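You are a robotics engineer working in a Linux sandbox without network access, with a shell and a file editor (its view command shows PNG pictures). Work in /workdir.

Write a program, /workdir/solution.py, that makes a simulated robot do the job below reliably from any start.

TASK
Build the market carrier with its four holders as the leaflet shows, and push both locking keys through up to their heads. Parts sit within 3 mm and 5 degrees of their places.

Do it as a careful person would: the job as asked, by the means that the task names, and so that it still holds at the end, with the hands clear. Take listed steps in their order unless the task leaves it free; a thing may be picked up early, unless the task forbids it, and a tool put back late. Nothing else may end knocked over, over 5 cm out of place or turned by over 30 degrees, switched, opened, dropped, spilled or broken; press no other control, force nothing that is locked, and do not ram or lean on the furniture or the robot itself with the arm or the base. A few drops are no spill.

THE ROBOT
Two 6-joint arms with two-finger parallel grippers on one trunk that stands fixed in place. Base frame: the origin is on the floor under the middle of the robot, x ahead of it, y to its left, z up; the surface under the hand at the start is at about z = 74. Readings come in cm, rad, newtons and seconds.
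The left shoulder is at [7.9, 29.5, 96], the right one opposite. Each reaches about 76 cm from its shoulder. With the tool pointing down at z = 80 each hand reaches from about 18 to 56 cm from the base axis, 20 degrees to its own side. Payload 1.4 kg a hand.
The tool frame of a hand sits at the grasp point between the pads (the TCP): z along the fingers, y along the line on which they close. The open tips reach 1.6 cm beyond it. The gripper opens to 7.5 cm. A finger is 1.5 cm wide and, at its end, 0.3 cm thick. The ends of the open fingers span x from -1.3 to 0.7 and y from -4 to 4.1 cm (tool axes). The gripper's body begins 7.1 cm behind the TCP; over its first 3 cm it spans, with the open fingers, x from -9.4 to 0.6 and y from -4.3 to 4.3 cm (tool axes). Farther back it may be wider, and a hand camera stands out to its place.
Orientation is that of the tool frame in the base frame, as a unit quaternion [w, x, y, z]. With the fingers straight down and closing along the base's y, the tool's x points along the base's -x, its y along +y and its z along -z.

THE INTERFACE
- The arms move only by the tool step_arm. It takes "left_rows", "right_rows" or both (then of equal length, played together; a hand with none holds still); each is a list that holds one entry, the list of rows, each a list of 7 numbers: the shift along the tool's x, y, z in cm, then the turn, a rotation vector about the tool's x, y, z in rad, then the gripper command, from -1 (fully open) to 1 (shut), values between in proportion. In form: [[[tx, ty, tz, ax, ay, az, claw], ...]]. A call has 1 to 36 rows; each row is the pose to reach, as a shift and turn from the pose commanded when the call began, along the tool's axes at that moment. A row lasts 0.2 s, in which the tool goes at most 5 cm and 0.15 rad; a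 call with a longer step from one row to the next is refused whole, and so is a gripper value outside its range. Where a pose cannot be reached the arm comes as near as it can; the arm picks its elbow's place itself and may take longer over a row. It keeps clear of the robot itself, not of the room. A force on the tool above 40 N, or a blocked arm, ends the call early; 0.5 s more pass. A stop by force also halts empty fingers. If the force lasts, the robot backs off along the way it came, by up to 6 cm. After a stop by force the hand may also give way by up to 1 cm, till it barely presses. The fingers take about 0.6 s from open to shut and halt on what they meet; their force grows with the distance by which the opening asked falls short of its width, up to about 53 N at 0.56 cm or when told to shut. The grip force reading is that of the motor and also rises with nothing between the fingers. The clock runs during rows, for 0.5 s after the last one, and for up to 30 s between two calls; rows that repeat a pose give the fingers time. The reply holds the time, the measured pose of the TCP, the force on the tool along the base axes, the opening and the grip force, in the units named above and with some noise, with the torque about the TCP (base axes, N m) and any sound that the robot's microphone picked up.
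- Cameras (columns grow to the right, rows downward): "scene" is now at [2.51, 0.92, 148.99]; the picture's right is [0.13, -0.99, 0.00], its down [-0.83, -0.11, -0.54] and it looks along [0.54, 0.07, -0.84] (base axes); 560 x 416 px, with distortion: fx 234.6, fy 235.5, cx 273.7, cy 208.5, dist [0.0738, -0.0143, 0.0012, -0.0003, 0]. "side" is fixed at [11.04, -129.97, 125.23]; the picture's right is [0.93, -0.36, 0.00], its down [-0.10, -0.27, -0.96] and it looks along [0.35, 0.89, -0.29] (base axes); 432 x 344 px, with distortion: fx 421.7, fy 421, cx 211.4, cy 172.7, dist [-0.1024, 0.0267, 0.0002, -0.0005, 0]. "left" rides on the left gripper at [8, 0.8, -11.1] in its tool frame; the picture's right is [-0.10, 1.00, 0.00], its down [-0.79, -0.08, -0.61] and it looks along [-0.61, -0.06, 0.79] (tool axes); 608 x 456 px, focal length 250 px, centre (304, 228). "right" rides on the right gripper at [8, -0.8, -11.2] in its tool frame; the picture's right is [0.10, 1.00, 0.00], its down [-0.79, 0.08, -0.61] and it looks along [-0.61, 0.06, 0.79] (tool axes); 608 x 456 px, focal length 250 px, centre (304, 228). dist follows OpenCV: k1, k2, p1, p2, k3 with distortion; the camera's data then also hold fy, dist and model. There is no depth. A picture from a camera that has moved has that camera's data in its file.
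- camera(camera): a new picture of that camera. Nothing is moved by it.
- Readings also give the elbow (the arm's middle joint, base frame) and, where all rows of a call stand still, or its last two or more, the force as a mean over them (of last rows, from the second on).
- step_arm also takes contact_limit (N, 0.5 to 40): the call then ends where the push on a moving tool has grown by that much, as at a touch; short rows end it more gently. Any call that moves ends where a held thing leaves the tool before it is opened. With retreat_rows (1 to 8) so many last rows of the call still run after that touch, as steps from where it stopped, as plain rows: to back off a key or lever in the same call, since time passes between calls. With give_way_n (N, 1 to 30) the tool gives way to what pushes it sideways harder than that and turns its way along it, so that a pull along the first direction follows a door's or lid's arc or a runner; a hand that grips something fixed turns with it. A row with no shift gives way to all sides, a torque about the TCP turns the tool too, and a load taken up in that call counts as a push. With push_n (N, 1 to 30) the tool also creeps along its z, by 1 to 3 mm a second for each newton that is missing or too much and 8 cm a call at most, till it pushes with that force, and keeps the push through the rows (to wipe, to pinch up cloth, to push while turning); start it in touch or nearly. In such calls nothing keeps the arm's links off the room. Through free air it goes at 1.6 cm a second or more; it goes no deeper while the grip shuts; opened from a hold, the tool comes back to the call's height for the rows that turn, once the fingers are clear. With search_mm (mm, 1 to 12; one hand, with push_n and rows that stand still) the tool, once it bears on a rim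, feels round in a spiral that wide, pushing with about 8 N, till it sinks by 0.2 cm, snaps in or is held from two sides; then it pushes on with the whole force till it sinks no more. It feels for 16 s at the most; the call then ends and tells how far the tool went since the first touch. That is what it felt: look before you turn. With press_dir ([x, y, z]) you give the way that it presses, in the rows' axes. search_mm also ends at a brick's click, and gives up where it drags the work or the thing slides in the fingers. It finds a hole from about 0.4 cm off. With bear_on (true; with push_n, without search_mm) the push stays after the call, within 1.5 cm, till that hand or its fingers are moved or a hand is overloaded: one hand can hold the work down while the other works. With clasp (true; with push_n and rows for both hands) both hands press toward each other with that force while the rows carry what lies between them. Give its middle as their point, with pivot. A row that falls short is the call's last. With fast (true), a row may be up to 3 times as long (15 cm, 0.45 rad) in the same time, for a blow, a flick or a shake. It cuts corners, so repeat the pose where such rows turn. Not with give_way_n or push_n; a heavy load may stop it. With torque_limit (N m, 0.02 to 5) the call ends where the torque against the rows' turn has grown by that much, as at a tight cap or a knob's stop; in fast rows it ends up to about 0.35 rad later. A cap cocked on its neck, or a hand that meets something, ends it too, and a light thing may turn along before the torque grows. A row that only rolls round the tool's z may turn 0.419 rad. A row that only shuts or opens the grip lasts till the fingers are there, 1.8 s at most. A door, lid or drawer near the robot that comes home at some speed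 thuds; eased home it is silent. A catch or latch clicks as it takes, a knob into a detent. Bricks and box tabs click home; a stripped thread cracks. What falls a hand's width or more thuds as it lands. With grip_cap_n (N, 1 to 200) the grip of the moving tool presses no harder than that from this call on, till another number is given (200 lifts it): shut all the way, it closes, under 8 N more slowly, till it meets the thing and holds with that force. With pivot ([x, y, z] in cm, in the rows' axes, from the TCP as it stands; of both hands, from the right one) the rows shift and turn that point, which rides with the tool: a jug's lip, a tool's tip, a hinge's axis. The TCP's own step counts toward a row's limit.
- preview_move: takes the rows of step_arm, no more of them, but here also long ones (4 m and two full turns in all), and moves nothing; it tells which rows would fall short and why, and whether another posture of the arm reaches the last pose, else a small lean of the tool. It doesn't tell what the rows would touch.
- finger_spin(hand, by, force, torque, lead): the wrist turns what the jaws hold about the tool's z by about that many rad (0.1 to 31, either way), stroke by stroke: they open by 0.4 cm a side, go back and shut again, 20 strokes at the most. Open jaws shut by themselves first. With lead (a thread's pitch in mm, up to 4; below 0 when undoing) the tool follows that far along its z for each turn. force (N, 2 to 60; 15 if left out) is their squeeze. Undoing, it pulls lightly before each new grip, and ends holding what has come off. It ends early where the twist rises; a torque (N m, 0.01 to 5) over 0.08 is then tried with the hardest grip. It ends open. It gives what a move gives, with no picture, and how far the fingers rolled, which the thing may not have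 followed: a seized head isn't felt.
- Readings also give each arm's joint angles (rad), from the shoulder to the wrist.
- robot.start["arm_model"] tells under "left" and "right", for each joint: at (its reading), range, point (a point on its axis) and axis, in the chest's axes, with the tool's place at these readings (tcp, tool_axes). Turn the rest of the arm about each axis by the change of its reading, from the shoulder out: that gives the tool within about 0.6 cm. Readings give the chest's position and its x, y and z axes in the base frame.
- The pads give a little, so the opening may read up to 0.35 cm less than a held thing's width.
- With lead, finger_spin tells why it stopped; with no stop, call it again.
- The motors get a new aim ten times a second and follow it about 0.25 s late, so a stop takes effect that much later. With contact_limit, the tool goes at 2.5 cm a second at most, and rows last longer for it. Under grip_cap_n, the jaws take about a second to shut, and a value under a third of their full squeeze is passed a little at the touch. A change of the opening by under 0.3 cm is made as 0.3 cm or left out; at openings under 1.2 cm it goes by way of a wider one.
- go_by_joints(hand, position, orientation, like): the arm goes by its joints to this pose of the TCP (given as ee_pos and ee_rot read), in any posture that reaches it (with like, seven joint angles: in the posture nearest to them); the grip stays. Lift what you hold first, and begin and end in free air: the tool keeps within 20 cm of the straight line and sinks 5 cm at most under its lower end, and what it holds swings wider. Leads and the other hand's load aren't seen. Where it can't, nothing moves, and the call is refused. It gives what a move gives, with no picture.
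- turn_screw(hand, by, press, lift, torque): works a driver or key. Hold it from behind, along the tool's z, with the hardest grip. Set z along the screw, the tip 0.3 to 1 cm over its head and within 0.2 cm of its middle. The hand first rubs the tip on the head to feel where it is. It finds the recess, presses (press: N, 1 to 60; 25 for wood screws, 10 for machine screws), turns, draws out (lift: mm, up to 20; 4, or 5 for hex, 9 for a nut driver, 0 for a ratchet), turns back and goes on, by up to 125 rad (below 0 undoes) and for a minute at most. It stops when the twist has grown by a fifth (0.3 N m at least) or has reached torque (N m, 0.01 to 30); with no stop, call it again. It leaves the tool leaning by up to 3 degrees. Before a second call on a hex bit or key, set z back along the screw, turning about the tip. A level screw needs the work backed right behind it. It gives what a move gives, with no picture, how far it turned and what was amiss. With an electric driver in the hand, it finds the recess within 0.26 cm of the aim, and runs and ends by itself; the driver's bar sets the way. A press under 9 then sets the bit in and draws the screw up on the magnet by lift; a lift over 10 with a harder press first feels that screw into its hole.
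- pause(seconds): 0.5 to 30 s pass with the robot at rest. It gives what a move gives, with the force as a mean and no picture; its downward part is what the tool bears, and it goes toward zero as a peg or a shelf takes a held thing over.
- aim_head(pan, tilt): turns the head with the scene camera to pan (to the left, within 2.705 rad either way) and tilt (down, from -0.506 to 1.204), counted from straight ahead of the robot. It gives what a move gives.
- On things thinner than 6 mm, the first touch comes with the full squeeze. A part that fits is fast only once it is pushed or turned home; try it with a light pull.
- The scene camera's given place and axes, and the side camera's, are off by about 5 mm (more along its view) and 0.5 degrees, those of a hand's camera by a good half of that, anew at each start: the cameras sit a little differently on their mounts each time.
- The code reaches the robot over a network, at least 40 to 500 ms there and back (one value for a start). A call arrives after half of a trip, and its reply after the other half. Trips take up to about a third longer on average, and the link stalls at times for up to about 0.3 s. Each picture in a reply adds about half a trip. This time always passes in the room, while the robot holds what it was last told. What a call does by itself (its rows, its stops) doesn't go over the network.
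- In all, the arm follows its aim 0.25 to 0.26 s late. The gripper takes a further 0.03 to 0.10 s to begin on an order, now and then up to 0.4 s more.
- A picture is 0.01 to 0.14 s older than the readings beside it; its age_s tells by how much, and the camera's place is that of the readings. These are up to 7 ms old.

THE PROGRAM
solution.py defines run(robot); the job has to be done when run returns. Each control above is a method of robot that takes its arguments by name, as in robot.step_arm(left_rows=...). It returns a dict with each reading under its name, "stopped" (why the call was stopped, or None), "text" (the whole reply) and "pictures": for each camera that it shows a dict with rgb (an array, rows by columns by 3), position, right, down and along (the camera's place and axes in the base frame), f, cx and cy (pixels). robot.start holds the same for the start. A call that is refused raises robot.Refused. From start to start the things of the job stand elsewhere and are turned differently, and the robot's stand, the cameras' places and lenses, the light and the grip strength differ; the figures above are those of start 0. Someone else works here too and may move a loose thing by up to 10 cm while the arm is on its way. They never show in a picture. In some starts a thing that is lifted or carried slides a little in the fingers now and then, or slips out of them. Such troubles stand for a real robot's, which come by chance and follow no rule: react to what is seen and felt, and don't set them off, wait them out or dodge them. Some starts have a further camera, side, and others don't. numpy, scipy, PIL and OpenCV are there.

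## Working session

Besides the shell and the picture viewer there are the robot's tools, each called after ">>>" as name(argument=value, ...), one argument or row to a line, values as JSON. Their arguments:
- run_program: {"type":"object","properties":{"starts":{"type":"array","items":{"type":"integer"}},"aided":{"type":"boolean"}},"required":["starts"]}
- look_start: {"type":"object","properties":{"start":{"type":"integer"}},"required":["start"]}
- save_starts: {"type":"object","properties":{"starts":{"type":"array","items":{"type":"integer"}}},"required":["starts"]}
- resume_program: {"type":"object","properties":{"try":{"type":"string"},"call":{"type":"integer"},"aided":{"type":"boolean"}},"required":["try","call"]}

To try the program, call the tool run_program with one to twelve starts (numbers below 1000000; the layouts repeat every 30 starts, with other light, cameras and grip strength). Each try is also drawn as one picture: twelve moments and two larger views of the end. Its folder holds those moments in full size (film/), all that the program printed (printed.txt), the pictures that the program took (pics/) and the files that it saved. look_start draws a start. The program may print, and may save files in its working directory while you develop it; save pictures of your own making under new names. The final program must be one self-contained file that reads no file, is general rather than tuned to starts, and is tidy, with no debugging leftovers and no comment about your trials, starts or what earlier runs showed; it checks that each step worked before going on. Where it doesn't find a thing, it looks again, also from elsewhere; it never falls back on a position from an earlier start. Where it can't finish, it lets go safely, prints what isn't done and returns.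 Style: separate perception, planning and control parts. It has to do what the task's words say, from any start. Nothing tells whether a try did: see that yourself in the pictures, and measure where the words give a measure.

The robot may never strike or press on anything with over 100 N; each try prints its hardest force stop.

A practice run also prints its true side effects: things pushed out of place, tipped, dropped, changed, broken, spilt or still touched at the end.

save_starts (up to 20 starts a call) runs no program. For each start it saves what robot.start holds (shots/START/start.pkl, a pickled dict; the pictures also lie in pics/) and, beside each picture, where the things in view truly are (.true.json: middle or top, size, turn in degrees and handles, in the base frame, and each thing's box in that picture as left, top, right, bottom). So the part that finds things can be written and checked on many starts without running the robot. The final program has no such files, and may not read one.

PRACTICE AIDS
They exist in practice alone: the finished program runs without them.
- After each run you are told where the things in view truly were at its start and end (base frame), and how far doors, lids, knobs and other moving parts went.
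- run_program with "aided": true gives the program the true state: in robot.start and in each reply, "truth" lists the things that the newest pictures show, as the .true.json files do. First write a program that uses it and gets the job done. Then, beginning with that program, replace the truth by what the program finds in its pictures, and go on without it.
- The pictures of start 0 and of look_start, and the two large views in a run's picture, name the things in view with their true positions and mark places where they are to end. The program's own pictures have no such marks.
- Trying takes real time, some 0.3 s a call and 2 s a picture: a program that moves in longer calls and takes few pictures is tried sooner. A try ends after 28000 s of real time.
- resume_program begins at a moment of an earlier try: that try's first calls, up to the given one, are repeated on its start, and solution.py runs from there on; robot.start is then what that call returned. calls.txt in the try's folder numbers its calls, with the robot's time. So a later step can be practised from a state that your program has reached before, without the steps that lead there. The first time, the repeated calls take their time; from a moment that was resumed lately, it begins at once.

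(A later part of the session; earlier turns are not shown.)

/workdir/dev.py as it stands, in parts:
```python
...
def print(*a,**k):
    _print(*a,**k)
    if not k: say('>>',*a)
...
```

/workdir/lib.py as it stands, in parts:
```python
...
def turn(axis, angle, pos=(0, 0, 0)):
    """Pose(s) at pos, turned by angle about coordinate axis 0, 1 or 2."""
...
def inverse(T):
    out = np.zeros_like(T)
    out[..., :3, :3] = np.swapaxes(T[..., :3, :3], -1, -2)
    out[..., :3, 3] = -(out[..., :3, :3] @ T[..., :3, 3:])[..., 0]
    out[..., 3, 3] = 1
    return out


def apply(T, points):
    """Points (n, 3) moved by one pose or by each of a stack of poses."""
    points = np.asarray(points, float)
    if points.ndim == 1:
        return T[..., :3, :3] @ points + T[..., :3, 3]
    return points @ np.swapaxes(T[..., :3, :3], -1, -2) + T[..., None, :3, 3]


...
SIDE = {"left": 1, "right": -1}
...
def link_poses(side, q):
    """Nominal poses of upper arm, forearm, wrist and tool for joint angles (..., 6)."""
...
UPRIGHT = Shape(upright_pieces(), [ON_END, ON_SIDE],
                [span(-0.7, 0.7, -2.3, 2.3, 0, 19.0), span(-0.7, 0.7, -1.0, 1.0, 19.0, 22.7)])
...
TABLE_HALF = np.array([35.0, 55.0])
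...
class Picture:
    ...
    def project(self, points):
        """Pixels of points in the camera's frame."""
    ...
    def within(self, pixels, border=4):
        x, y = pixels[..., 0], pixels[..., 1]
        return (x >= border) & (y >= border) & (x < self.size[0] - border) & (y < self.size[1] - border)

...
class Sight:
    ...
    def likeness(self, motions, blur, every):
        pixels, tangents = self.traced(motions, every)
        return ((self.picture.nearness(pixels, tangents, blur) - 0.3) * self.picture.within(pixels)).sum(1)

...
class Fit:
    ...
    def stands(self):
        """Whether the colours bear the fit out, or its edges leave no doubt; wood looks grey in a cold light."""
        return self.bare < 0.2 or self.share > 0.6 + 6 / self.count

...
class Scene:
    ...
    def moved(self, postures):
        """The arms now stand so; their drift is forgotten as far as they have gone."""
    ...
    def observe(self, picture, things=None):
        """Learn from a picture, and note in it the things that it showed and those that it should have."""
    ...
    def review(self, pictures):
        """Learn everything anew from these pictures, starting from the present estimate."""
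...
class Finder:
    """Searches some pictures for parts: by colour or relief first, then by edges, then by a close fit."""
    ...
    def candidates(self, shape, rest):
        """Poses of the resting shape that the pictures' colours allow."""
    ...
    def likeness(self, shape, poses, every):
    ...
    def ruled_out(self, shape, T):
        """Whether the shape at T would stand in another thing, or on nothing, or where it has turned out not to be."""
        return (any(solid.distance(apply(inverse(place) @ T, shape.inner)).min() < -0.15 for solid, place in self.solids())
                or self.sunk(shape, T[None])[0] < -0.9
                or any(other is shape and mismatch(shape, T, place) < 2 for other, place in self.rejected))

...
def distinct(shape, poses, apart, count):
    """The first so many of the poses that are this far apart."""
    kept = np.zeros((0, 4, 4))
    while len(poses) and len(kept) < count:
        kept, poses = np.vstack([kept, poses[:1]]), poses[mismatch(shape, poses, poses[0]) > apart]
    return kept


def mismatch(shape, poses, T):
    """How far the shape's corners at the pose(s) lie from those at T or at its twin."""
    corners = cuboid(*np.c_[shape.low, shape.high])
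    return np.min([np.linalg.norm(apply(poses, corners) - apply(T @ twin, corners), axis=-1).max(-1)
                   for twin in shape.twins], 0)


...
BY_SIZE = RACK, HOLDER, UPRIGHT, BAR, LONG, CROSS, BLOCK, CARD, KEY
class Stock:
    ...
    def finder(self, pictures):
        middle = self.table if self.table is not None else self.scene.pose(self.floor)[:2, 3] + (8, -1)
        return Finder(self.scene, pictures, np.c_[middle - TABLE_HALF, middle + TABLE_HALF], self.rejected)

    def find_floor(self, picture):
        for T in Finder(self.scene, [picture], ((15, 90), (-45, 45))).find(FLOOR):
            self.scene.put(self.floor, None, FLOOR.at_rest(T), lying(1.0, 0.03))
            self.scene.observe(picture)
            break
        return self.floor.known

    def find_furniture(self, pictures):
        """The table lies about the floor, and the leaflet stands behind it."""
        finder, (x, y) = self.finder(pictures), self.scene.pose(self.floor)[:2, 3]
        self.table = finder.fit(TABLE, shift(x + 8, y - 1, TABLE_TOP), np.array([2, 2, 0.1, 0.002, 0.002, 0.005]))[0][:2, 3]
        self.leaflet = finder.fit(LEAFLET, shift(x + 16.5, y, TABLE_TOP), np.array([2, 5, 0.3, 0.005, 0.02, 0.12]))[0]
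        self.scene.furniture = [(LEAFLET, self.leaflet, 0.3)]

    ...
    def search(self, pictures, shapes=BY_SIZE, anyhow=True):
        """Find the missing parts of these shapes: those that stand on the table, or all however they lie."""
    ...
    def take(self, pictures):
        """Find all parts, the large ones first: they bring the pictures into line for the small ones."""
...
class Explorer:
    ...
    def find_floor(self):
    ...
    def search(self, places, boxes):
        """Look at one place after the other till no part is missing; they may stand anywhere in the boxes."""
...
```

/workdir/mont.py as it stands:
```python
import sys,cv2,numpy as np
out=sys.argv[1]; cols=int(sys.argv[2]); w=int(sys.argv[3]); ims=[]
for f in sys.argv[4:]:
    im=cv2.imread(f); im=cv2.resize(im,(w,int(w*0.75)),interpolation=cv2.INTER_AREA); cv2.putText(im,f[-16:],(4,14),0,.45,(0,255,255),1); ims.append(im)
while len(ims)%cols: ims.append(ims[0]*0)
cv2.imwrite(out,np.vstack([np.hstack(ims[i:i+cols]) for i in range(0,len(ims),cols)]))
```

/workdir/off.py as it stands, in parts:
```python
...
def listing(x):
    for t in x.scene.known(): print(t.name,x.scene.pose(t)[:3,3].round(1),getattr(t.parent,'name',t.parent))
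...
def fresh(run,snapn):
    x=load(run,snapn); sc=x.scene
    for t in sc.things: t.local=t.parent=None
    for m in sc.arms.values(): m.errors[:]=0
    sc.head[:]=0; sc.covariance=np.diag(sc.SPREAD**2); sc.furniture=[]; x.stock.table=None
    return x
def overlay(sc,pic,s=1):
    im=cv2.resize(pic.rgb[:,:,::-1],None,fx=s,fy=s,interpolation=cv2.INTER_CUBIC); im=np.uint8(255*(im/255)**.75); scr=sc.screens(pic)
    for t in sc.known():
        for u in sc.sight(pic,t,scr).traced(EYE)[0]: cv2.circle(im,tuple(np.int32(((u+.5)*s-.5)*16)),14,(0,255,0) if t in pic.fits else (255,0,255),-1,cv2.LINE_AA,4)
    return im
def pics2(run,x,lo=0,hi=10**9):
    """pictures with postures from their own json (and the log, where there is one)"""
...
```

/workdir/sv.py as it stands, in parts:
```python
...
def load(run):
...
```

```bash
cd /workdir && sed -n '/REACH #193/,/REACH #236/p' runs/047_start127/trace.txt | cut -c1-150; echo ==; sed -n '/REACH #654/,/RECOVER #6[7-9]/p' runs/047_start135/trace.txt | cut -c1-200 | head -24; echo ==; grep -n "upr" runs/047_start131/trace.txt | cut -c1-120 | head -20; cat src/f0_arm.py
```

```text
REACH #193 t370 seat block [35.3 23.8 77. ] left c1.74 w5.3 [0.  0.  2.4] z [ 0.5  0.  -0.9]
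    o66s 20/28 fl 126/144 #196
    o67l 62/85 fl 303/363 #198
    o68s 23/28 fl 125/143 #199
    o69l 98/116 fl 225/264 #201
    o70s - fl 124/142 #202
    at [0.9 0.3 0.8|0.1 0.0 -0.2]
    o71l 92/120 fl 243/290 #209
    held [0.5 -0.0 -1.0|-0.3 0.3 0.2] gap 5.17
  INSERT [ 5.6 -5.   0.8] z [ 0.5 -0.  -0.9]
    ! 210 stopped in row 8 (left hand): the held thing left the tool; the commanded pose is now the measured one {'heard': 'thud, thud, thud, thud', '
>> Mishap: the left arm was stopped
RECOVER #210
FIND #212 seat block [38.8 22.7 73.7]
    o72s - fl 124/143 #213
  AIM #215 left [36. 20. 97.]
    o73l - fl 139/156 #216
    o74l - fl 128/147 #218
    o75l - fl 391/443 #220
    o76l - fl 128/140 #222
  CONFIRM? seat block [72.7 -9.2 76.6] up [1. 0. 0.]
  AIM #225 right [67. -8. 99.]
    o77r 48/71 fl 237/274 #226
    o78r 28/43 fl 17/21 #228
    o79r 22/34 fl 34/37 #231
    o80r 23/27 fl 280/357 #233
  CONFIRMED True
  FOUND [72.9 -9.9 76.6] up0.0
  AIM #235 right [ 35. -30. 116.]
    o81s - fl 125/143 #236
REACH #236 t470 seat block [34.2 42.8 77.2] left c3.12 w5.3 [0.  0.  2.4] z [ 0.1 -0.2 -1. ]
==
REACH #654 t1068 upright [ 27.5 -12.7  92.1] left c0.98 w4.6 [ 0.   0.  17.8] z [ 0.7 -0.5 -0.5]
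    o279s 46/52 fl 74/84 #657
    o280l 77/87 fl - #659
    o281s - fl 10/15 #660
    o282l 91/100 fl 33/38 #662
    o283s - fl 25/31 #663
    at [1.0 -0.0 0.1|-0.0 0.2 0.2]
    ! 667 stopped in row 7 (left hand): the held thing left the tool; the commanded pose is now the measured one {'stopped in row 7 (left hand)': 'the held thing left the tool; the commanded pose is n
>> Mishap: the left arm was stopped
RECOVER #667
>> Mishap: there is no place to put the upright down
RECOVER #668
>> Mishap: there is no place to put the upright down
RECOVER #668
>> Mishap: there is no place to put the upright down
RECOVER #668
>> Mishap: there is no place to put the upright down
RECOVER #668
>> Mishap: there is no place to put the upright down
RECOVER #668
>> Mishap: there is no place to put the upright down
RECOVER #668
>> Mishap: there is no place to put the upright down
RECOVER #668
==
1:SURVEY #42 missing ['upright'] off ['carrier upright 35.4'] least seen [(6, 'block'), (6, 'block')]
6:  CONFIRM? upright [ 78.2 -11.8  75.7] up [-1.    0.06 -0.06]
426:REACH #654 t1095 upright [ 69.3 -33.1  89.2] right c0.42 w4.6 [ 0.  0. 15.] z [ 0.8 -0.2 -0.5]
465:  DONE upright tries 1 short 0.00 [47.1, 4.7, 85.9] -92.0 0 [74.5, 97.2]
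466:>> Mishap: no way to take the upright
469:>> Mishap: no way to take the upright
472:>> Mishap: no way to take the upright
475:>> Mishap: no way to take the upright
478:>> Mishap: no way to take the upright
481:>> Mishap: no way to take the upright
484:>> Mishap: no way to take the upright
487:>> Mishap: no way to take the upright
490:>> Mishap: no way to take the upright
491:>> Not finished: no way to take the upright. Still to be fitted: upright, handle bar, locking key, locking key, stal
# ======================================================================================
# Control: driving the arms
# ======================================================================================

class Trouble(Exception):
    """A move or a step did not work out; the message says which."""


def read_pose(reply, hand):
    w, x, y, z = reply[hand + "_ee_rot"]
    return pose(Rotation.from_quat([x, y, z, w]).as_matrix(), reply[hand + "_ee_pos"])


class Friction:
    """How far each joint comes to rest short of its command, learned from the moves so far."""

    def __init__(self):
        self.weights = 1e-3 * np.array([(5.5, 0, 0), (4, 2, 0), (10, 1, -0.7), (14, 0, 0), (15, 0, 0), (13, 0, 0)])
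        self.covariance = np.tile(np.diag(np.array([5e-3, 1e-3, 0.7e-3]) ** 2), (6, 1, 1))

    @staticmethod
    def features(q, way):
        torques = gravity_torques(q)
        return np.stack([way, way * np.abs(torques), torques], -1)

    def lag(self, q, way):
        return (self.features(q, way) * self.weights).sum(-1)

    def learn(self, q, way, lag):
        features = self.features(q, way) * (np.abs(way) > 0.95)[:, None]
        reach = np.einsum("jab,jb->ja", self.covariance, features)
        gain = reach / ((reach * features).sum(1) + 4.5e-3 ** 2)[:, None]
        self.weights += gain * np.clip(lag - self.lag(q, way), -0.015, 0.015)[:, None]
        self.covariance -= gain[:, :, None] * reach[:, None]


class Arm:
    """One arm. It is commanded in motor angles, which go to the robot as rows of tool poses.

    The joints are springs with friction, so each command leads the posture that it is meant to give.
    """

    STIFFNESS = np.array([80.0, 80.0, 80.0, 20.0, 20.0, 20.0])
    SUBSETS = np.array(list(itertools.product((0.0, 1.0), repeat=6)))

    def __init__(self, rig, hand, reply):
        self.rig, self.hand, self.side = rig, hand, SIDE[hand]
        self.aim = read_pose(reply, hand)
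        self.q, self.drive, self.way = joint_angles(self.side, self.aim), np.zeros(6), np.zeros(6)
        self.friction = Friction()
        self.read(reply)
        self.opening, self.was_stopped = self.gap, False

    def read(self, reply):
        self.reading = read_pose(reply, self.hand)
        q = joint_angles(self.side, self.reading)
        self.drive = np.clip(self.drive + np.where(np.abs(q - self.q) > 0.0015, (q - self.q) / 0.0025, 0), -1, 1)
        self.q, self.gap = q, reply[self.hand + "_finger_gap"]
        self.force = np.array(reply[self.hand + "_contact_force"])
        self.readings = list(reply[self.hand + "_joint angles"])

    @property
    def model(self):
        return self.rig.scene.arms[self.hand]

    @property
    def command(self):
        return joint_angles(self.side, self.aim)

    def tool(self):
        return self.model.tool(self.q, self.drive)

    def jacobian(self, q, point):
        """Shift of a point that rides on the tool, and the tool's turn (rows), for each joint (columns)."""
        return adjoint(shift(*-point)) @ self.model.twists(q)

    def flexure(self, q, point, force):
        """How far the commands have to lead for the tool to exert this force at the point."""
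        return self.jacobian(q, point)[:3].T @ force / 100 / self.STIFFNESS

    def load_flexure(self, q):
        load = self.rig.scene.held(self.hand)
        if load is None:
            return np.zeros(6)
        return self.flexure(q, apply(self.model.tool(q) @ load.local, load.shape.middle), UP * load.shape.weight)

    def lag(self, q, way):
        return self.friction.lag(q, way) + self.load_flexure(q)

    def play(self, postures, **options):
        """Command these motor angles, one to a row."""
        poses = [self.aim]
        for T in link_poses(self.side, np.clip(postures, Q_LOW + 0.01, Q_HIGH - 0.01))[3]:
            distance, angle = separation(poses[-1], T)
            count = int(max(distance / 4.8, angle / 0.145)) + 1
            poses += list(blend(poses[-1], T, np.arange(1, count + 1) / count))
        claw = np.clip(1 - 2 * self.opening / FULL_GAP, -1, 1)
        for first in range(1, len(poses), 36):
            batch = np.array(poses[first:first + 36])
            rows = np.c_[to_vector(inverse(self.aim) @ batch), np.full(len(batch), claw)]
            try:
                reply = self.rig.robot.step_arm(**{self.hand + "_rows": [rows.tolist()]}, **options)
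            except self.rig.robot.Refused as refusal:
                raise Trouble(f"a move of the {self.hand} arm was refused: {refusal}") from refusal
            self.aim = batch[-1]
            self.rig.note(reply)
            if reply["stopped"] or any("out of reach" in key for key in reply):
                self.aim, self.way, self.was_stopped = self.reading, np.zeros(6), True
                raise Trouble(f"the {self.hand} arm " + ("was stopped" if reply["stopped"] else "fell short"))

    def commands(self, postures):
        """Commands that take the joints through these motor angles, and the way that each goes last."""
        rest, way, out = self.q, self.way, []
        surplus = np.clip(self.command - rest - self.lag(rest, way), -0.008, 0.008) * np.abs(way)
        for q in postures:
            step = np.where(np.abs(q - rest) > 0.0012, q - rest, 0)
            surplus = surplus * (step * way >= 0) * np.exp(-np.abs(step) / 0.1)
            rest, way = rest + step, np.where(step, np.sign(step), way)
            out.append(rest + self.lag(rest, way) + surplus)
        return np.array(out), way

    def follow(self, postures, **options):
        """Pass through these motor angles and come to rest."""
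        start = self.q
        commands, self.way = self.commands(postures)
        self.play(np.vstack([commands, commands[-1:]]), **options)
        if len(postures) > 3 and self.rig.scene.held(self.hand) is None:
            moving = np.abs(postures[-1] - postures[-3]) > 0.005
            self.friction.learn(self.q, self.way * moving * (travel(start, self.q) > 10), self.command - self.q)

    def postures(self, tools):
        """Motor angles for a run of tool poses, with the joints' play taken up as they go."""
        q = self.model.solve(tools, self.drive)
        if limit_margin(q).min() < 0:
            raise Trouble(f"a pose is out of the {self.hand} arm's reach")
        steps = np.diff(np.vstack([self.q, q]), axis=0) / 0.0025
        drives = list(itertools.accumulate(steps, lambda drive, step: np.clip(drive + step, -1, 1), initial=self.drive))
        return self.model.solve(tools, np.array(drives[1:]))

    def glide(self, *stops, step=0.6, **options):
        """Take the tool on straight lines through these poses."""
        self.follow(self.postures(lines([self.tool(), *stops], step)), **options)

    def bear(self, tools, points, forces):
        """Take the tool through these poses while it exerts the forces at the points."""
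        postures = self.postures(tools)
        commands, self.way = self.commands(postures)
        commands += [self.flexure(*row) for row in zip(postures, points, forces)]
        self.play(np.vstack([commands, commands[-1:]]))

    def settle(self, target, point, tolerance=0.1, lever=3.0, rounds=5, plumb=0.4):
        """Nudge the joints till the tool is at the target, above all at the point.

        A miss in height counts by the factor plumb, and a turn like a shift at the lever's end.
        A joint that breaks loose jumps a little, so each round moves only those that promise a gain.
        """
        weights = np.array([1, 1, plumb, lever, lever, lever])
        for _ in range(rounds):
            miss = weights * to_vector(shift(*-point) @ target @ inverse(self.tool()) @ shift(*point))
            if np.linalg.norm(miss) < tolerance:
                break
            rows = weights[:, None] * self.jacobian(self.q, point)
            parts = rows * self.SUBSETS[:, None]
            steps = np.linalg.solve(parts.transpose(0, 2, 1) @ parts + 2 * np.eye(6), (miss @ parts)[..., None])[..., 0]
            scatter = self.SUBSETS * 0.002 * np.linalg.norm(rows, axis=0)
            best = np.argmin(((miss - steps @ rows.T) ** 2).sum(1) + (scatter ** 2).sum(1))
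            if best == 0:
                break
            step = steps[best]
            back = (step * self.way <= 0) & (self.SUBSETS[best] > 0)
            self.way = np.where(back, np.sign(step), self.way)
            goal = np.where(back, self.q + self.lag(self.q, self.way), self.command)
            self.play([goal + step - self.model.errors[ArmModel.PLAY] * back * (self.way - self.drive)] * 2)

    def relax(self):
        """Stay as it is, without bearing on anything."""
        self.way = np.zeros(6)
        self.play([self.q + self.lag(self.q, self.way)] * 2)

    def keep_aim(self):
        """Set the robot's commanded pose outright where it has parted from the aim. The hand has to be in free air.

        That happens at a stop, and without a word where the robot keeps a row clear of its own body.
        """
        if self.was_stopped or np.abs(self.command - self.q - self.lag(self.q, self.way)).max() > 0.022:
            aim = link_poses(self.side, np.clip(self.q + self.lag(self.q, np.zeros(6)), Q_LOW + 0.01, Q_HIGH - 0.01))[3]
            x, y, z, w = Rotation.from_matrix(aim[:3, :3]).as_quat()
            with contextlib.suppress(self.rig.robot.Refused):
                self.rig.note(self.rig.robot.go_by_joints(hand=self.hand, position=aim[:3, 3].tolist(),
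                                                          orientation=[w, x, y, z], like=self.readings))
                self.aim, self.way, self.was_stopped = aim, np.zeros(6), False

    def set_opening(self, opening, **options):
        self.opening = opening
        self.play([self.command] * 4, **options)


class Rig:
    """The robot, and what its cameras have told about the scene."""

    def __init__(self, robot):
        self.robot = robot
        start = robot.start
        self.arms = {hand: Arm(self, hand, start) for hand in SIDE}
        self.lenses = {hand: Picture(hand, start["pictures"][hand], None) for hand in SIDE}
        seats = {hand: inverse(arm.reading) @ self.lenses[hand].given for hand, arm in self.arms.items()}
        self.scene = Scene(seats, self.postures())

    def postures(self):
        return {hand: (arm.q, arm.drive, arm.gap) for hand, arm in self.arms.items()}

    def note(self, reply=None):
        for arm in self.arms.values():
            if reply is not None:
                arm.read(reply)
        self.scene.moved(self.postures())

    def photo(self, camera):
        return Picture(camera, self.robot.camera(camera=camera)["pictures"][camera], self.postures())
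```

```bash
cd /workdir && ls runs/047_start131/pics | head -8; head -8 runs/047_start131/calls.txt | cut -c1-200; python3 - <<'EOF'
import pickle,numpy as np
from lib import *
np.set_printoptions(suppress=True,precision=2,linewidth=200)
L=pickle.load(open('runs/047_start131/log.pkl','rb'))
for n,h,c,q,w,F,g,held in L[:8]: print(n,h,q,link_poses(SIDE[h],q)[3][:3,3],F,g)
EOF
```

```text
000_left.json
000_left.png
000_right.json
000_right.png
000_scene.json
000_scene.png
000_side.json
000_side.png
1 2.4 s step_arm
2 4.8 s step_arm
3 8.2 s step_arm
4 11.2 s step_arm
5 12.3 s aim_head
6 12.3 s camera
7 19.1 s step_arm
8 19.2 s camera
1 left [ 0.5  -0.18  1.52  1.4   1.55  0.49] [ 27.26  15.55 109.85] [ 0.8 -0.1 -1.2] 7.49
2 right [-0.53 -0.3   1.81  1.23  1.57 -0.52] [ 25.9  -44.07 105.09] [ 0.   0.6 -1.4] 7.49
3 left [-0.01 -0.6   1.9   0.7   1.57 -0.  ] [ 35.17  30.15 116.02] [ 0.4 -0.5  3.2] 0.0
4 right [ 0.   -0.6   1.9   0.71  1.58  0.  ] [ 35.09 -30.02 115.94] [ 0.5 -0.4  3. ] 0.0
7 left [ 0.65  0.27  1.33  0.72  1.5  -1.76] [ 49.19   0.84 110.42] [-4.8  2.7 -3.5] 0.0
9 left [0.79 0.27 1.36 1.   1.56 1.1 ] [ 33.9   -4.06 104.3 ] [ 1.9 -1.9  0.2] 0.0
11 left [ 0.69  0.14  1.36  1.04  1.7  -0.99] [ 41.13   8.43 109.11] [ 3.5 -4.3  2.8] 0.0
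13 left [ 0.86 -0.02  1.82  1.04  2.27 -1.62] [ 37.56  14.89 106.41] [ 2.1 -3.1  2. ] 0.0
```

```bash
cd /workdir && ls runs/047_start131/pics | sed -n 9,10p; python3 mont.py m1.png 4 480 runs/047_start131/pics/000_{scene,side,right}.png $(ls runs/047_start131/pics/*scene.png | sed -n 2p)
```

```text
007_scene.json
007_scene.png
```

View /workdir/m1.png

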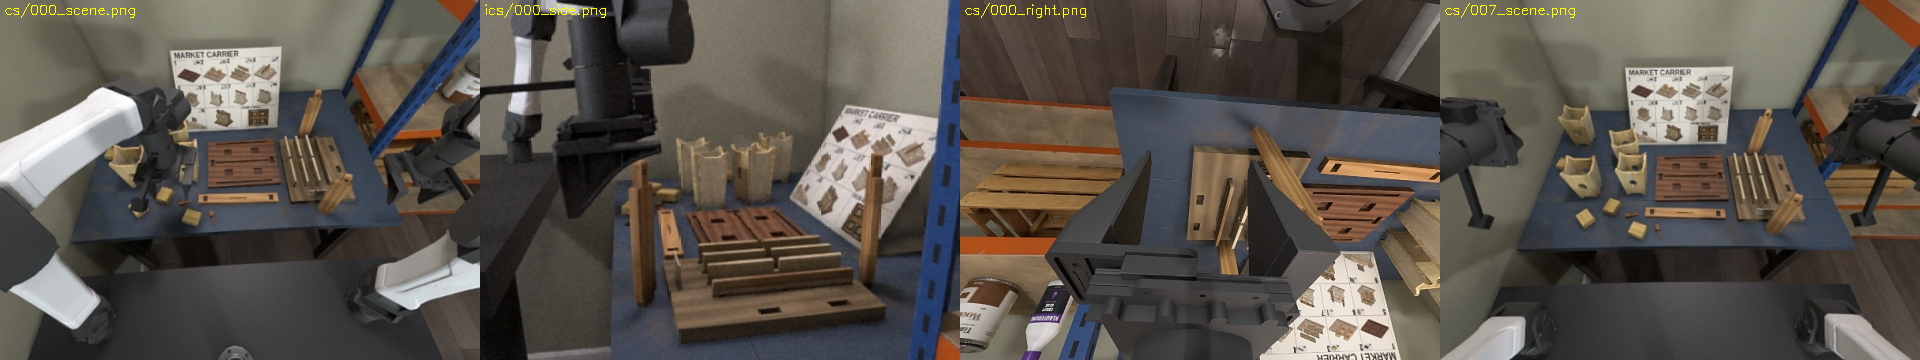

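```bash
cd /workdir && cat off.py; ls *.py | tr '\n' ' '; sed -n 1,14p runs/047_start131/trace.txt | cut -c1-120; grep -l "stock.take\|\.take(" *.py | tr '\n' ' '
```

```text
# offline: a Builder from a snapshot
import sys,glob,pickle,importlib,cat
open('/workdir/lib.py','w').write(cat.source())
from lib import *
import lib
np.set_printoptions(suppress=True,linewidth=200,precision=2)
class R:
    class Refused(Exception): pass
    def __init__(s): s.start=pickle.load(open('/workdir/shots/2/start.pkl','rb'))
def load(run,n):
    d=pickle.load(open((glob.glob('/workdir/runs/%s/s%04d.pkl'%(run,n))+glob.glob('/workdir/runs/%s*/s%04d.pkl'%(run,n)))[0],'rb'))
    x=Builder(R()); sc=x.scene; th=lambda i:i if i is None or i in SIDE else sc.things[i]
    for h,a in x.arms.items():
        v=dict(d['arms'][h]); vars(a.friction).update(v.pop('fr')); vars(a).update(v); sc.arms[h].nominal_seat,sc.arms[h].errors=d['models'][h]
    sc.head,sc.covariance,sc.postures=d['head'],d['cov'],x.rig.postures()
    for t,(p,l) in zip(sc.things,d['things']): t.parent,t.local=th(p),l
    x.stock.table,x.stock.leaflet=d['table'],d['leaflet']; sc.furniture=[(LEAFLET,d['leaflet'],.3)]
    x.planner.room=surroundings(d['table'])+moved_boxes(d['leaflet'],LEAFLET.boxes); x.planner.unexplored=[]
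    x.seats=leaflet_seats(np.sign(sc.pose(x.floor)[0,1]))
    for s,(t,short) in zip(x.seats,d['seats']): s.thing,s.short=th(t),short
    return x
def listing(x):
    for t in x.scene.known(): print(t.name,x.scene.pose(t)[:3,3].round(1),getattr(t.parent,'name',t.parent))
import json,os
def pics_of(run):
    d=glob.glob('/workdir/runs/%s*'%run)[0]; L=pickle.load(open(d+'/log.pkl','rb'))
    ns=[int(l.split()[0]) for l in open(d+'/calls.txt') if l.split()[-1]=='camera']
    fs=[f for f in sorted(glob.glob(d+'/pics/*.png'),key=lambda f:int(os.path.basename(f).split('_')[0])) if not os.path.basename(f).startswith('000')]
    for n,f in zip(ns,fs):
        cam=f[:-4].split('_')[-1]; j=f[:-4]+'.json'
        if os.path.exists(j): data=json.load(open(j)); pics_of.last[cam]=data
        else: data=pics_of.last[cam]
        post={h:[(l[3],l[4],l[6]) for l in L if l[1]==h and l[0]<=n][-1] for h in SIDE}
        yield n,(lambda cam=cam,data=data,f=f,post=post:Picture(cam,dict(data,rgb=cv2.imread(f)[:,:,::-1]),post))
pics_of.last={}
def fresh(run,snapn):
    x=load(run,snapn); sc=x.scene
    for t in sc.things: t.local=t.parent=None
    for m in sc.arms.values(): m.errors[:]=0
    sc.head[:]=0; sc.covariance=np.diag(sc.SPREAD**2); sc.furniture=[]; x.stock.table=None
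    return x
def overlay(sc,pic,s=1):
    im=cv2.resize(pic.rgb[:,:,::-1],None,fx=s,fy=s,interpolation=cv2.INTER_CUBIC); im=np.uint8(255*(im/255)**.75); scr=sc.screens(pic)
    for t in sc.known():
        for u in sc.sight(pic,t,scr).traced(EYE)[0]: cv2.circle(im,tuple(np.int32(((u+.5)*s-.5)*16)),14,(0,255,0) if t in pic.fits else (255,0,255),-1,cv2.LINE_AA,4)
    return im
def pics2(run,x,lo=0,hi=10**9):
    """pictures with postures from their own json (and the log, where there is one)"""
    d=glob.glob('/workdir/runs/%s*'%run)[0]; L=pickle.load(open(d+'/log.pkl','rb')) if os.path.exists(d+'/log.pkl') else []
    ns=[int(l.split()[0]) for l in open(d+'/calls.txt') if l.split()[-1]=='camera']
    fs=[f for f in sorted(glob.glob(d+'/pics/*.png'),key=lambda f:int(os.path.basename(f).split('_')[0])) if not os.path.basename(f).startswith('000')]
    last={c:json.load(open(d+'/pics/000_%s.json'%c)) for c in('scene','left','right')}; out=[]
    for n,f in zip(ns,fs):
        cam=f[:-4].split('_')[-1]; j=f[:-4]+'.json'
        if os.path.exists(j): last[cam]=json.load(open(j))
        if not lo<=n<=hi: continue
        post={h:([(PARKED,np.zeros(6),0)]+[(l[3],l[4],l[6]) for l in L if l[1]==h and l[0]<=n])[-1] for h in SIDE}
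        p=Picture(cam,dict(last[cam],rgb=cv2.imread(f)[:,:,::-1].copy()),post); p.n=n
        if cam in SIDE: post[cam]=(joint_angles(SIDE[cam],p.given@inverse(x.scene.arms[cam].nominal_seat)),*post[cam][1:])
        out.append(p)
    return out
b1.py b2.py b3.py b4.py c2.py c3.py cal0.py cat.py chk.py ctl0.py d1.py d2.py d3.py d4.py dev.py devdrop.py dfit.py dims.py drop.py e.py ed.py ed1.py ed10.py ed11.py ed12.py ed13.py ed14.py ed15.py ed16.py ed17.py ed18.py ed19.py ed2.py ed20.py ed21.py ed22.py ed23.py ed24.py ed25.py ed26.py ed27.py ed28.py ed29.py ed3.py ed30.py ed31.py ed32.py ed33.py ed34.py ed35.py ed36.py ed37.py ed38.py ed39.py ed4.py ed5.py ed6.py ed7.py ed8.py ed9.py edit.py exp_base.py fake.py fl1.py fl2.py gr.py grmodel.py h1.py h2.py k1.py kfit.py kfit2.py kin.py l1.py l2.py lag2.py lagscan.py lib.py lift.py lint.py m1.py m2.py m3.py m4.py m5.py m6.py m_doubt.py main0.py mc.py mem0.py mem1.py mont.py off.py ov.py p1.py p2.py p3.py p4.py p5.py p6.py p7.py p8.py plot.py q1.py q10.py q11.py q12.py q13.py q14.py q15.py q16.py q17.py q18.py q19.py q2.py q20.py q21.py q22.py q3.py q30.py q31.py q32.py q33.py q4.py q5.py q6.py q7.py q8.py q9.py room.py rs.py s1.py s2.py s3.py sm.py sol_survey.py solution.py sv.py sw1.py sw2.py t.py t1.py t2.py t3.py tools.py up.py SURVEY #42 missing ['upright'] off ['carrier upright 35.4'] least seen [(6, 'block'), (6, 'block')]
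    o1s  fl 136/158 #43
    o2r  fl 72/82 #45
    o3r  fl 81/87 #47
    o4r  fl 340/374 #49
  CONFIRM? upright [ 78.2 -11.8  75.7] up [-1.    0.06 -0.06]
    o5r  fl 448/474 #51
  CONFIRMED True
REACH #51 t162 handle bar [41.4 -3.7 76.2] right c1.27 w3.4 [0.  0.  1.3] z [ 0. -0. -1.]
    o6s 69/73 fl 137/158 #53
    o7r 108/114 fl 504/547 #55
    o8s 67/74 fl 50/60 #56
    o9r 118/129 fl 292/326 #58
    o10s 43/46 fl - #59
lib.py mem1.py s2.py solution.py 
```

```bash
cd /workdir && cat > r1.py <<'EOF'
from off import *
run='047_start131'
x=fresh(run,51); P=pics2(run,x,0,42); sc=x.scene
print(len(P))
sc.postures=dict(P[0].postures); x.stock.find_floor(P[0])
for p in P[1:]: sc.moved(p.postures); sc.observe(p)
sc.review(P); x.stock.find_furniture(P); print('table',x.stock.table,TABLE_HALF)
x.stock.take(P); listing(x)
T=turn(2,np.radians(151),(34.9,-32.8,74))
f=x.stock.finder(P); print(f.bounds)
for a in (0,90):
    T2,fit=f.fit(UPRIGHT,T@turn(2,np.radians(a)),np.array([0.35,0.35,0.08,0.01,0.01,0.05])); print(a,T2[:3,3],fit.hits,fit.count,fit.stands(),f.ruled_out(UPRIGHT,T2),f.likeness(UPRIGHT,T2[None],1))
c=f.candidates(UPRIGHT,UPRIGHT.rests[0]); print(len(c),np.linalg.norm(c[:,:2,3]-T[:2,3],axis=1).min() if len(c) else None)
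ims=[]
for p in P:
    u=p.project(apply(inverse(p.pose),np.array([[34.9,-32.8,85.]])))
    if p.within(u)[0]: ims.append(cv2.resize(overlay(sc,p),(456,342)))
print(len(ims)); ims=(ims+[ims[0]*0]*8)[:8]
cv2.imwrite('m1.png',np.vstack([np.hstack(ims[:4]),np.hstack(ims[4:])]))
EOF
time python3 r1.py
```

```text
17
table [65.07 -3.12] [35. 55.]
carrier floor [57.5 -5.9 74. ] None
rack [ 55.2 -36.5  74. ] None
cross divider [ 55.2 -36.4  75. ] rack
long divider [ 55.3 -32.3  75. ] rack
long divider [ 55.3 -28.1  75. ] rack
long divider [ 55.2 -24.   75. ] rack
stall card [ 40.5 -30.2  75.4] rack
holder [53.3 15.1 74. ] None
holder [51.8 32.6 74. ] None
holder [65.6 19.3 74. ] None
holder [78.8 40.7 74. ] None
upright [ 70.4 -33.   74. ] None
handle bar [41.5 -3.4 74. ] None
seat block [34.7 12.9 74. ] None
seat block [43.7 23.  74. ] None
seat block [63.6 45.1 74. ] None
seat block [39.4 31.6 74. ] None
locking key [35.1  6.1 74. ] None
locking key [41.1 16.1 74. ] None
[[ 30.07 100.07]
 [-58.12  51.88]]
0 [ 35.28 -32.55  74.1 ] 560.6759981644583 676 True False [234.72]
90 [ 35.24 -32.87  74.01] 201.07657422759115 660 True False [4.4]
8000 0.12345291122926694
10
real	0m41.107s
user	0m50.055s
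sys	0m0.863s
```

View /workdir/m1.png

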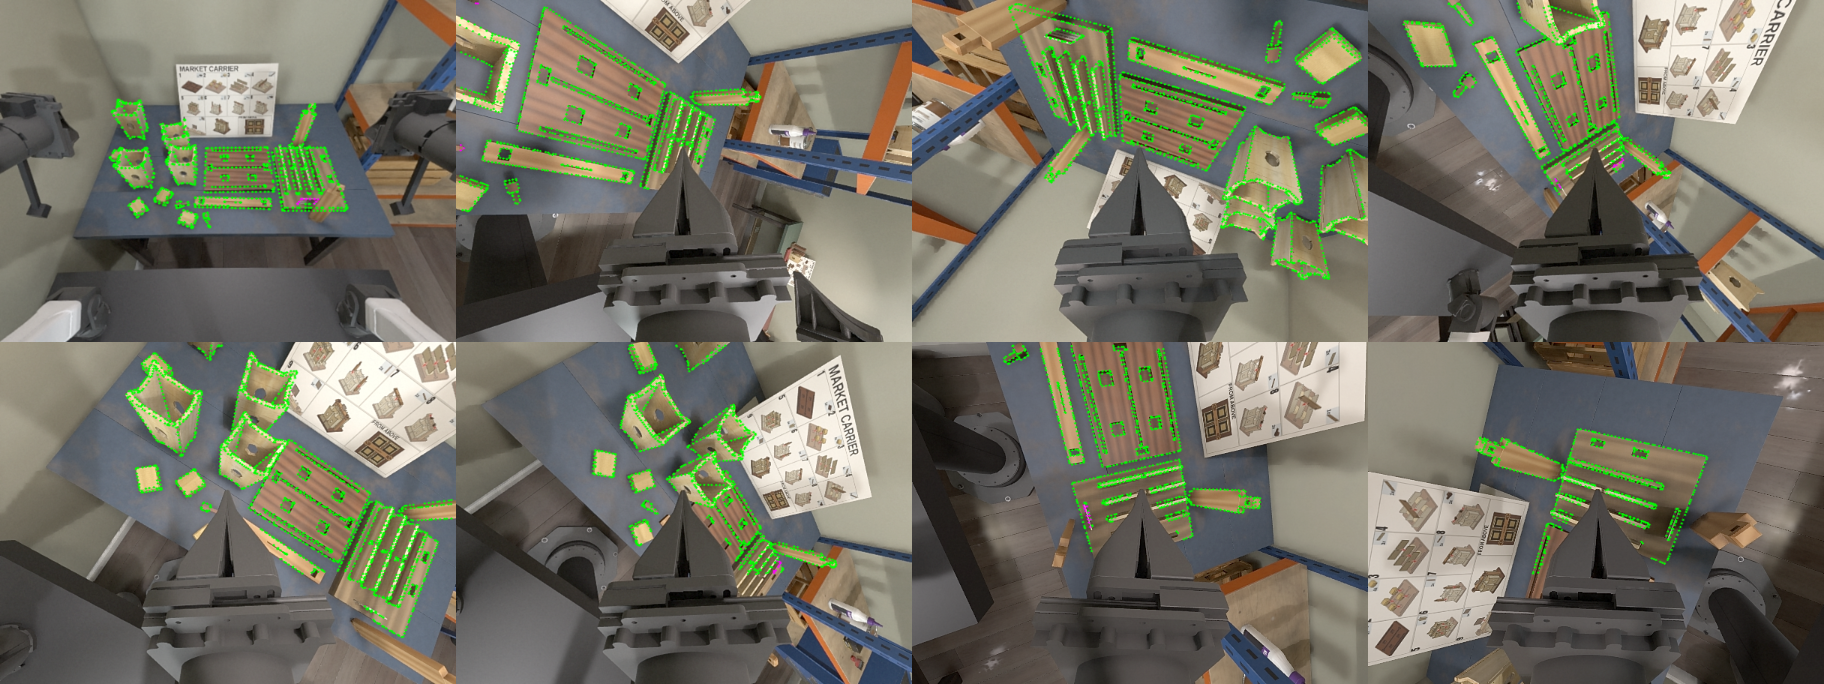

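```bash
cd /workdir && cat > r2.py <<'EOF'
from off import *
run='047_start131'
x=fresh(run,51); P=pics2(run,x,0,42); sc=x.scene
sc.postures=dict(P[0].postures); x.stock.find_floor(P[0])
for p in P[1:]: sc.moved(p.postures); sc.observe(p)
sc.review(P); x.stock.find_furniture(P)
T=turn(2,np.radians(151),(35.28,-32.55,74))
J=Finder.judged
def judged(s,shape,poses,*fr):
    if shape is UPRIGHT and len(poses):
        l=s.likeness(shape,poses,1); m=mismatch(shape,poses,T); print('judged',len(poses),'best mismatch',m.min(),l[m.argmin()],'true',s.likeness(shape,T[None],1))
        for st in distinct(shape,poses[np.argsort(-l)[:(l>0).sum()]],1.3,6):
            T2,fit=s.fit(shape,st,*fr); print('   ',st[:3,3],np.degrees(np.arctan2(st[1,0],st[0,0])).round(),s.likeness(shape,st[None],1),'->',T2[:3,3],np.degrees(np.arctan2(T2[1,0],T2[0,0])).round(),fit and (round(fit.hits),fit.count,fit.stands()),s.ruled_out(shape,T2))
    return J(s,shape,poses,*fr)
Finder.judged=judged
x.stock.search(P,BY_SIZE[:4],anyhow=False)
sc.review(P); x.stock.search(P,BY_SIZE[:4],anyhow=False)
EOF
time python3 r2.py; sed -n '/^class Fit/,$p' src/d0_vision.py
```

```text
judged 1200 best mismatch 0.49932262491924695 121.60213495357537 true [188.22]
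    [ 70.27 -32.92  74.  ] 162.0 [414.05] -> [ 70.39 -33.03  74.08] 167.0 (830, 1039, np.True_) False
    [ 70.87 -32.92  74.  ] 0.0 [385.83] -> [ 70.4  -33.02  74.05] -12.0 (835, 1040, np.True_) False
    [ 70.27 -32.92  74.  ] 18.0 [323.52] -> [ 70.24 -33.01  74.09] 18.0 (592, 1038, np.True_) False
    [ 69.67 -32.92  74.  ] 144.0 [307.49] -> [ 69.88 -32.82  74.04] 145.0 (595, 1032, np.True_) False
    [ 70.27 -32.92  74.  ] 126.0 [303.87] -> [ 69.74 -32.48  73.86] 125.0 (519, 1022, np.True_) False
    [ 71.47 -32.92  74.  ] 36.0 [285.61] -> [ 70.99 -32.88  74.01] 33.0 (513, 1013, np.True_) False
judged 999 best mismatch 0.49932262491924695 121.60213495357537 true [188.22]
    [ 68.47 -32.32  74.  ] 162.0 [189.01] -> [ 69.03 -32.75  73.98] 165.0 (505, 982, np.True_) False
    [ 71.47 -34.72  74.  ] 90.0 [188.89] -> [ 71.5  -34.31  74.02] 91.0 (387, 746, np.False_) True
    [ 69.07 -31.72  74.  ] 108.0 [178.15] -> [ 69.32 -32.05  74.  ] 107.0 (426, 937, np.True_) True
    [ 68.47 -32.92  74.  ] 18.0 [177.86] -> [ 69.43 -32.77  74.09] 13.0 (507, 918, np.True_) True
    [ 68.47 -32.32  74.  ] 126.0 [176.85] -> [ 70.01 -32.76  73.98] 128.0 (513, 947, np.True_) True
    [ 69.07 -31.72  74.  ] 0.0 [165.71] -> [ 69.8  -32.73  74.05] 5.0 (539, 956, np.True_) True
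judged 1200 best mismatch 0.49932262491924695 115.18021105100073 true [226.51]
    [ 69.07 -32.92  74.  ] 0.0 [217.94] -> [ 70.39 -33.04  74.06] -13.0 (861, 966, np.True_) True
    [ 68.47 -32.92  74.  ] 18.0 [191.86] -> [ 68.81 -32.74  73.98] 25.0 (490, 908, np.True_) True
    [ 68.47 -32.32  74.  ] 162.0 [183.89] -> [ 69.05 -32.75  73.96] 165.0 (533, 994, np.True_) False
    [ 69.07 -32.92  74.  ] 144.0 [182.54] -> [ 69.5  -32.91  74.08] 143.0 (551, 920, np.True_) True
    [ 69.67 -31.72  74.  ] 144.0 [169.8] -> [ 69.9  -32.87  74.11] 144.0 (644, 1046, np.True_) True
    [ 69.67 -31.72  74.  ] 108.0 [167.64] -> [ 69.76 -32.8   74.12] 111.0 (457, 967, np.True_) True
class Fit:
    """The motion of a shape, likely under the covariance, that best lays its edges on those in the sights."""

    PIXEL_NOISE, SHAPE_NOISE = 0.7, 0.05

    def __init__(self, sights, covariance, rng):
        self.sights, self.prior = sights, np.linalg.inv(covariance)
        self.count = sum(map(len, sights))
        fits = [self.refined(start) for start in self.starts(np.linalg.cholesky(covariance), rng)]
        _, self.motion, self.information, self.hits = max(fits, key=lambda fit: fit[0])
        self.surprise = self.motion @ self.prior @ self.motion
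        self.share = self.hits / self.count
        bare = np.concatenate([s.bare(from_vector(self.motion)) for s in sights])
        self.bare = bare.sum() / (len(bare) + 2)

    def stands(self):
        """Whether the colours bear the fit out, or its edges leave no doubt; wood looks grey in a cold light."""
        return self.bare < 0.2 or self.share > 0.6 + 6 / self.count

    def starts(self, root, rng):
        """A few motions worth refining, from a random search that narrows down."""
        flow = np.vstack([s.flow(EYE).reshape(-1, 6) for s in self.sights]) @ root
        _, spreads, modes = np.linalg.svd(flow / np.sqrt(self.count), full_matrices=False)
        if spreads[0] < 0.9:
            return [np.zeros(6)]
        every, basis, free = self.count // 90 + 1, modes @ root.T, spreads > 0.4

        def best(draws, blur, count):
            merit = in_batches(lambda motions: sum(s.likeness(motions, blur, every) for s in self.sights),
                               from_vector(draws @ basis), 1000)
            ranked = draws[np.argsort((draws ** 2).sum(1) * 0.4 - merit)[:300]]
            kept = []
            while len(ranked) and len(kept) < count:
                kept.append(ranked[0])
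                ranked = ranked[np.linalg.norm((ranked - ranked[0]) * spreads, axis=1) > 1.3 * blur]
            return np.array(kept)

        count = int(np.clip(8 * np.prod(np.maximum(1, 0.9 * spreads)), 60, 9000))
        draws = np.vstack([np.zeros(6), 1.25 * free * rng.normal(size=(count, 6))])
        draws = best(draws, 3.5 if count > 2000 else 2.2, 3 + count // 600)
        for step, blur in ((2.5, 2.2), (1.3, 1.5), (0.7, 1.2))[0 if count > 500 else 1:]:
            moves = free * np.minimum(0.6, step / (spreads + 1e-9)) * rng.normal(size=(len(draws), 50, 6))
            draws = best(np.vstack([draws, (draws[:, None] + moves).reshape(-1, 6)]), blur, max(2, len(draws) // 2))
        return draws[:3] @ basis

    def refined(self, motion):
        variances = self.PIXEL_NOISE ** 2 + np.concatenate([self.SHAPE_NOISE * s.scales() for s in self.sights]) ** 2
        for reach in (3.0, 2.0, 1.5):
            T = from_vector(motion)
            rows, offsets, clear = map(np.concatenate, zip(*[s.measure(T, reach) for s in self.sights]))
            step = np.zeros(6)
            for width in (0.45 * reach, 0.35 * reach, 0.3 * reach):
                misses = offsets - rows @ step
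                weighted = rows.T * clear / (1 + (misses / width) ** 2) / variances
                information = weighted @ rows
                step = np.linalg.solve(information + self.prior, weighted @ offsets - self.prior @ motion)
            motion = to_vector(T @ from_vector(step))
        hits = clear @ np.exp(-0.5 * ((offsets - rows @ step) / 0.7) ** 2)
        return hits - 0.4 * motion @ self.prior @ motion, motion, information, hits
real	0m22.142s
user	0m28.497s
sys	0m0.359s
```

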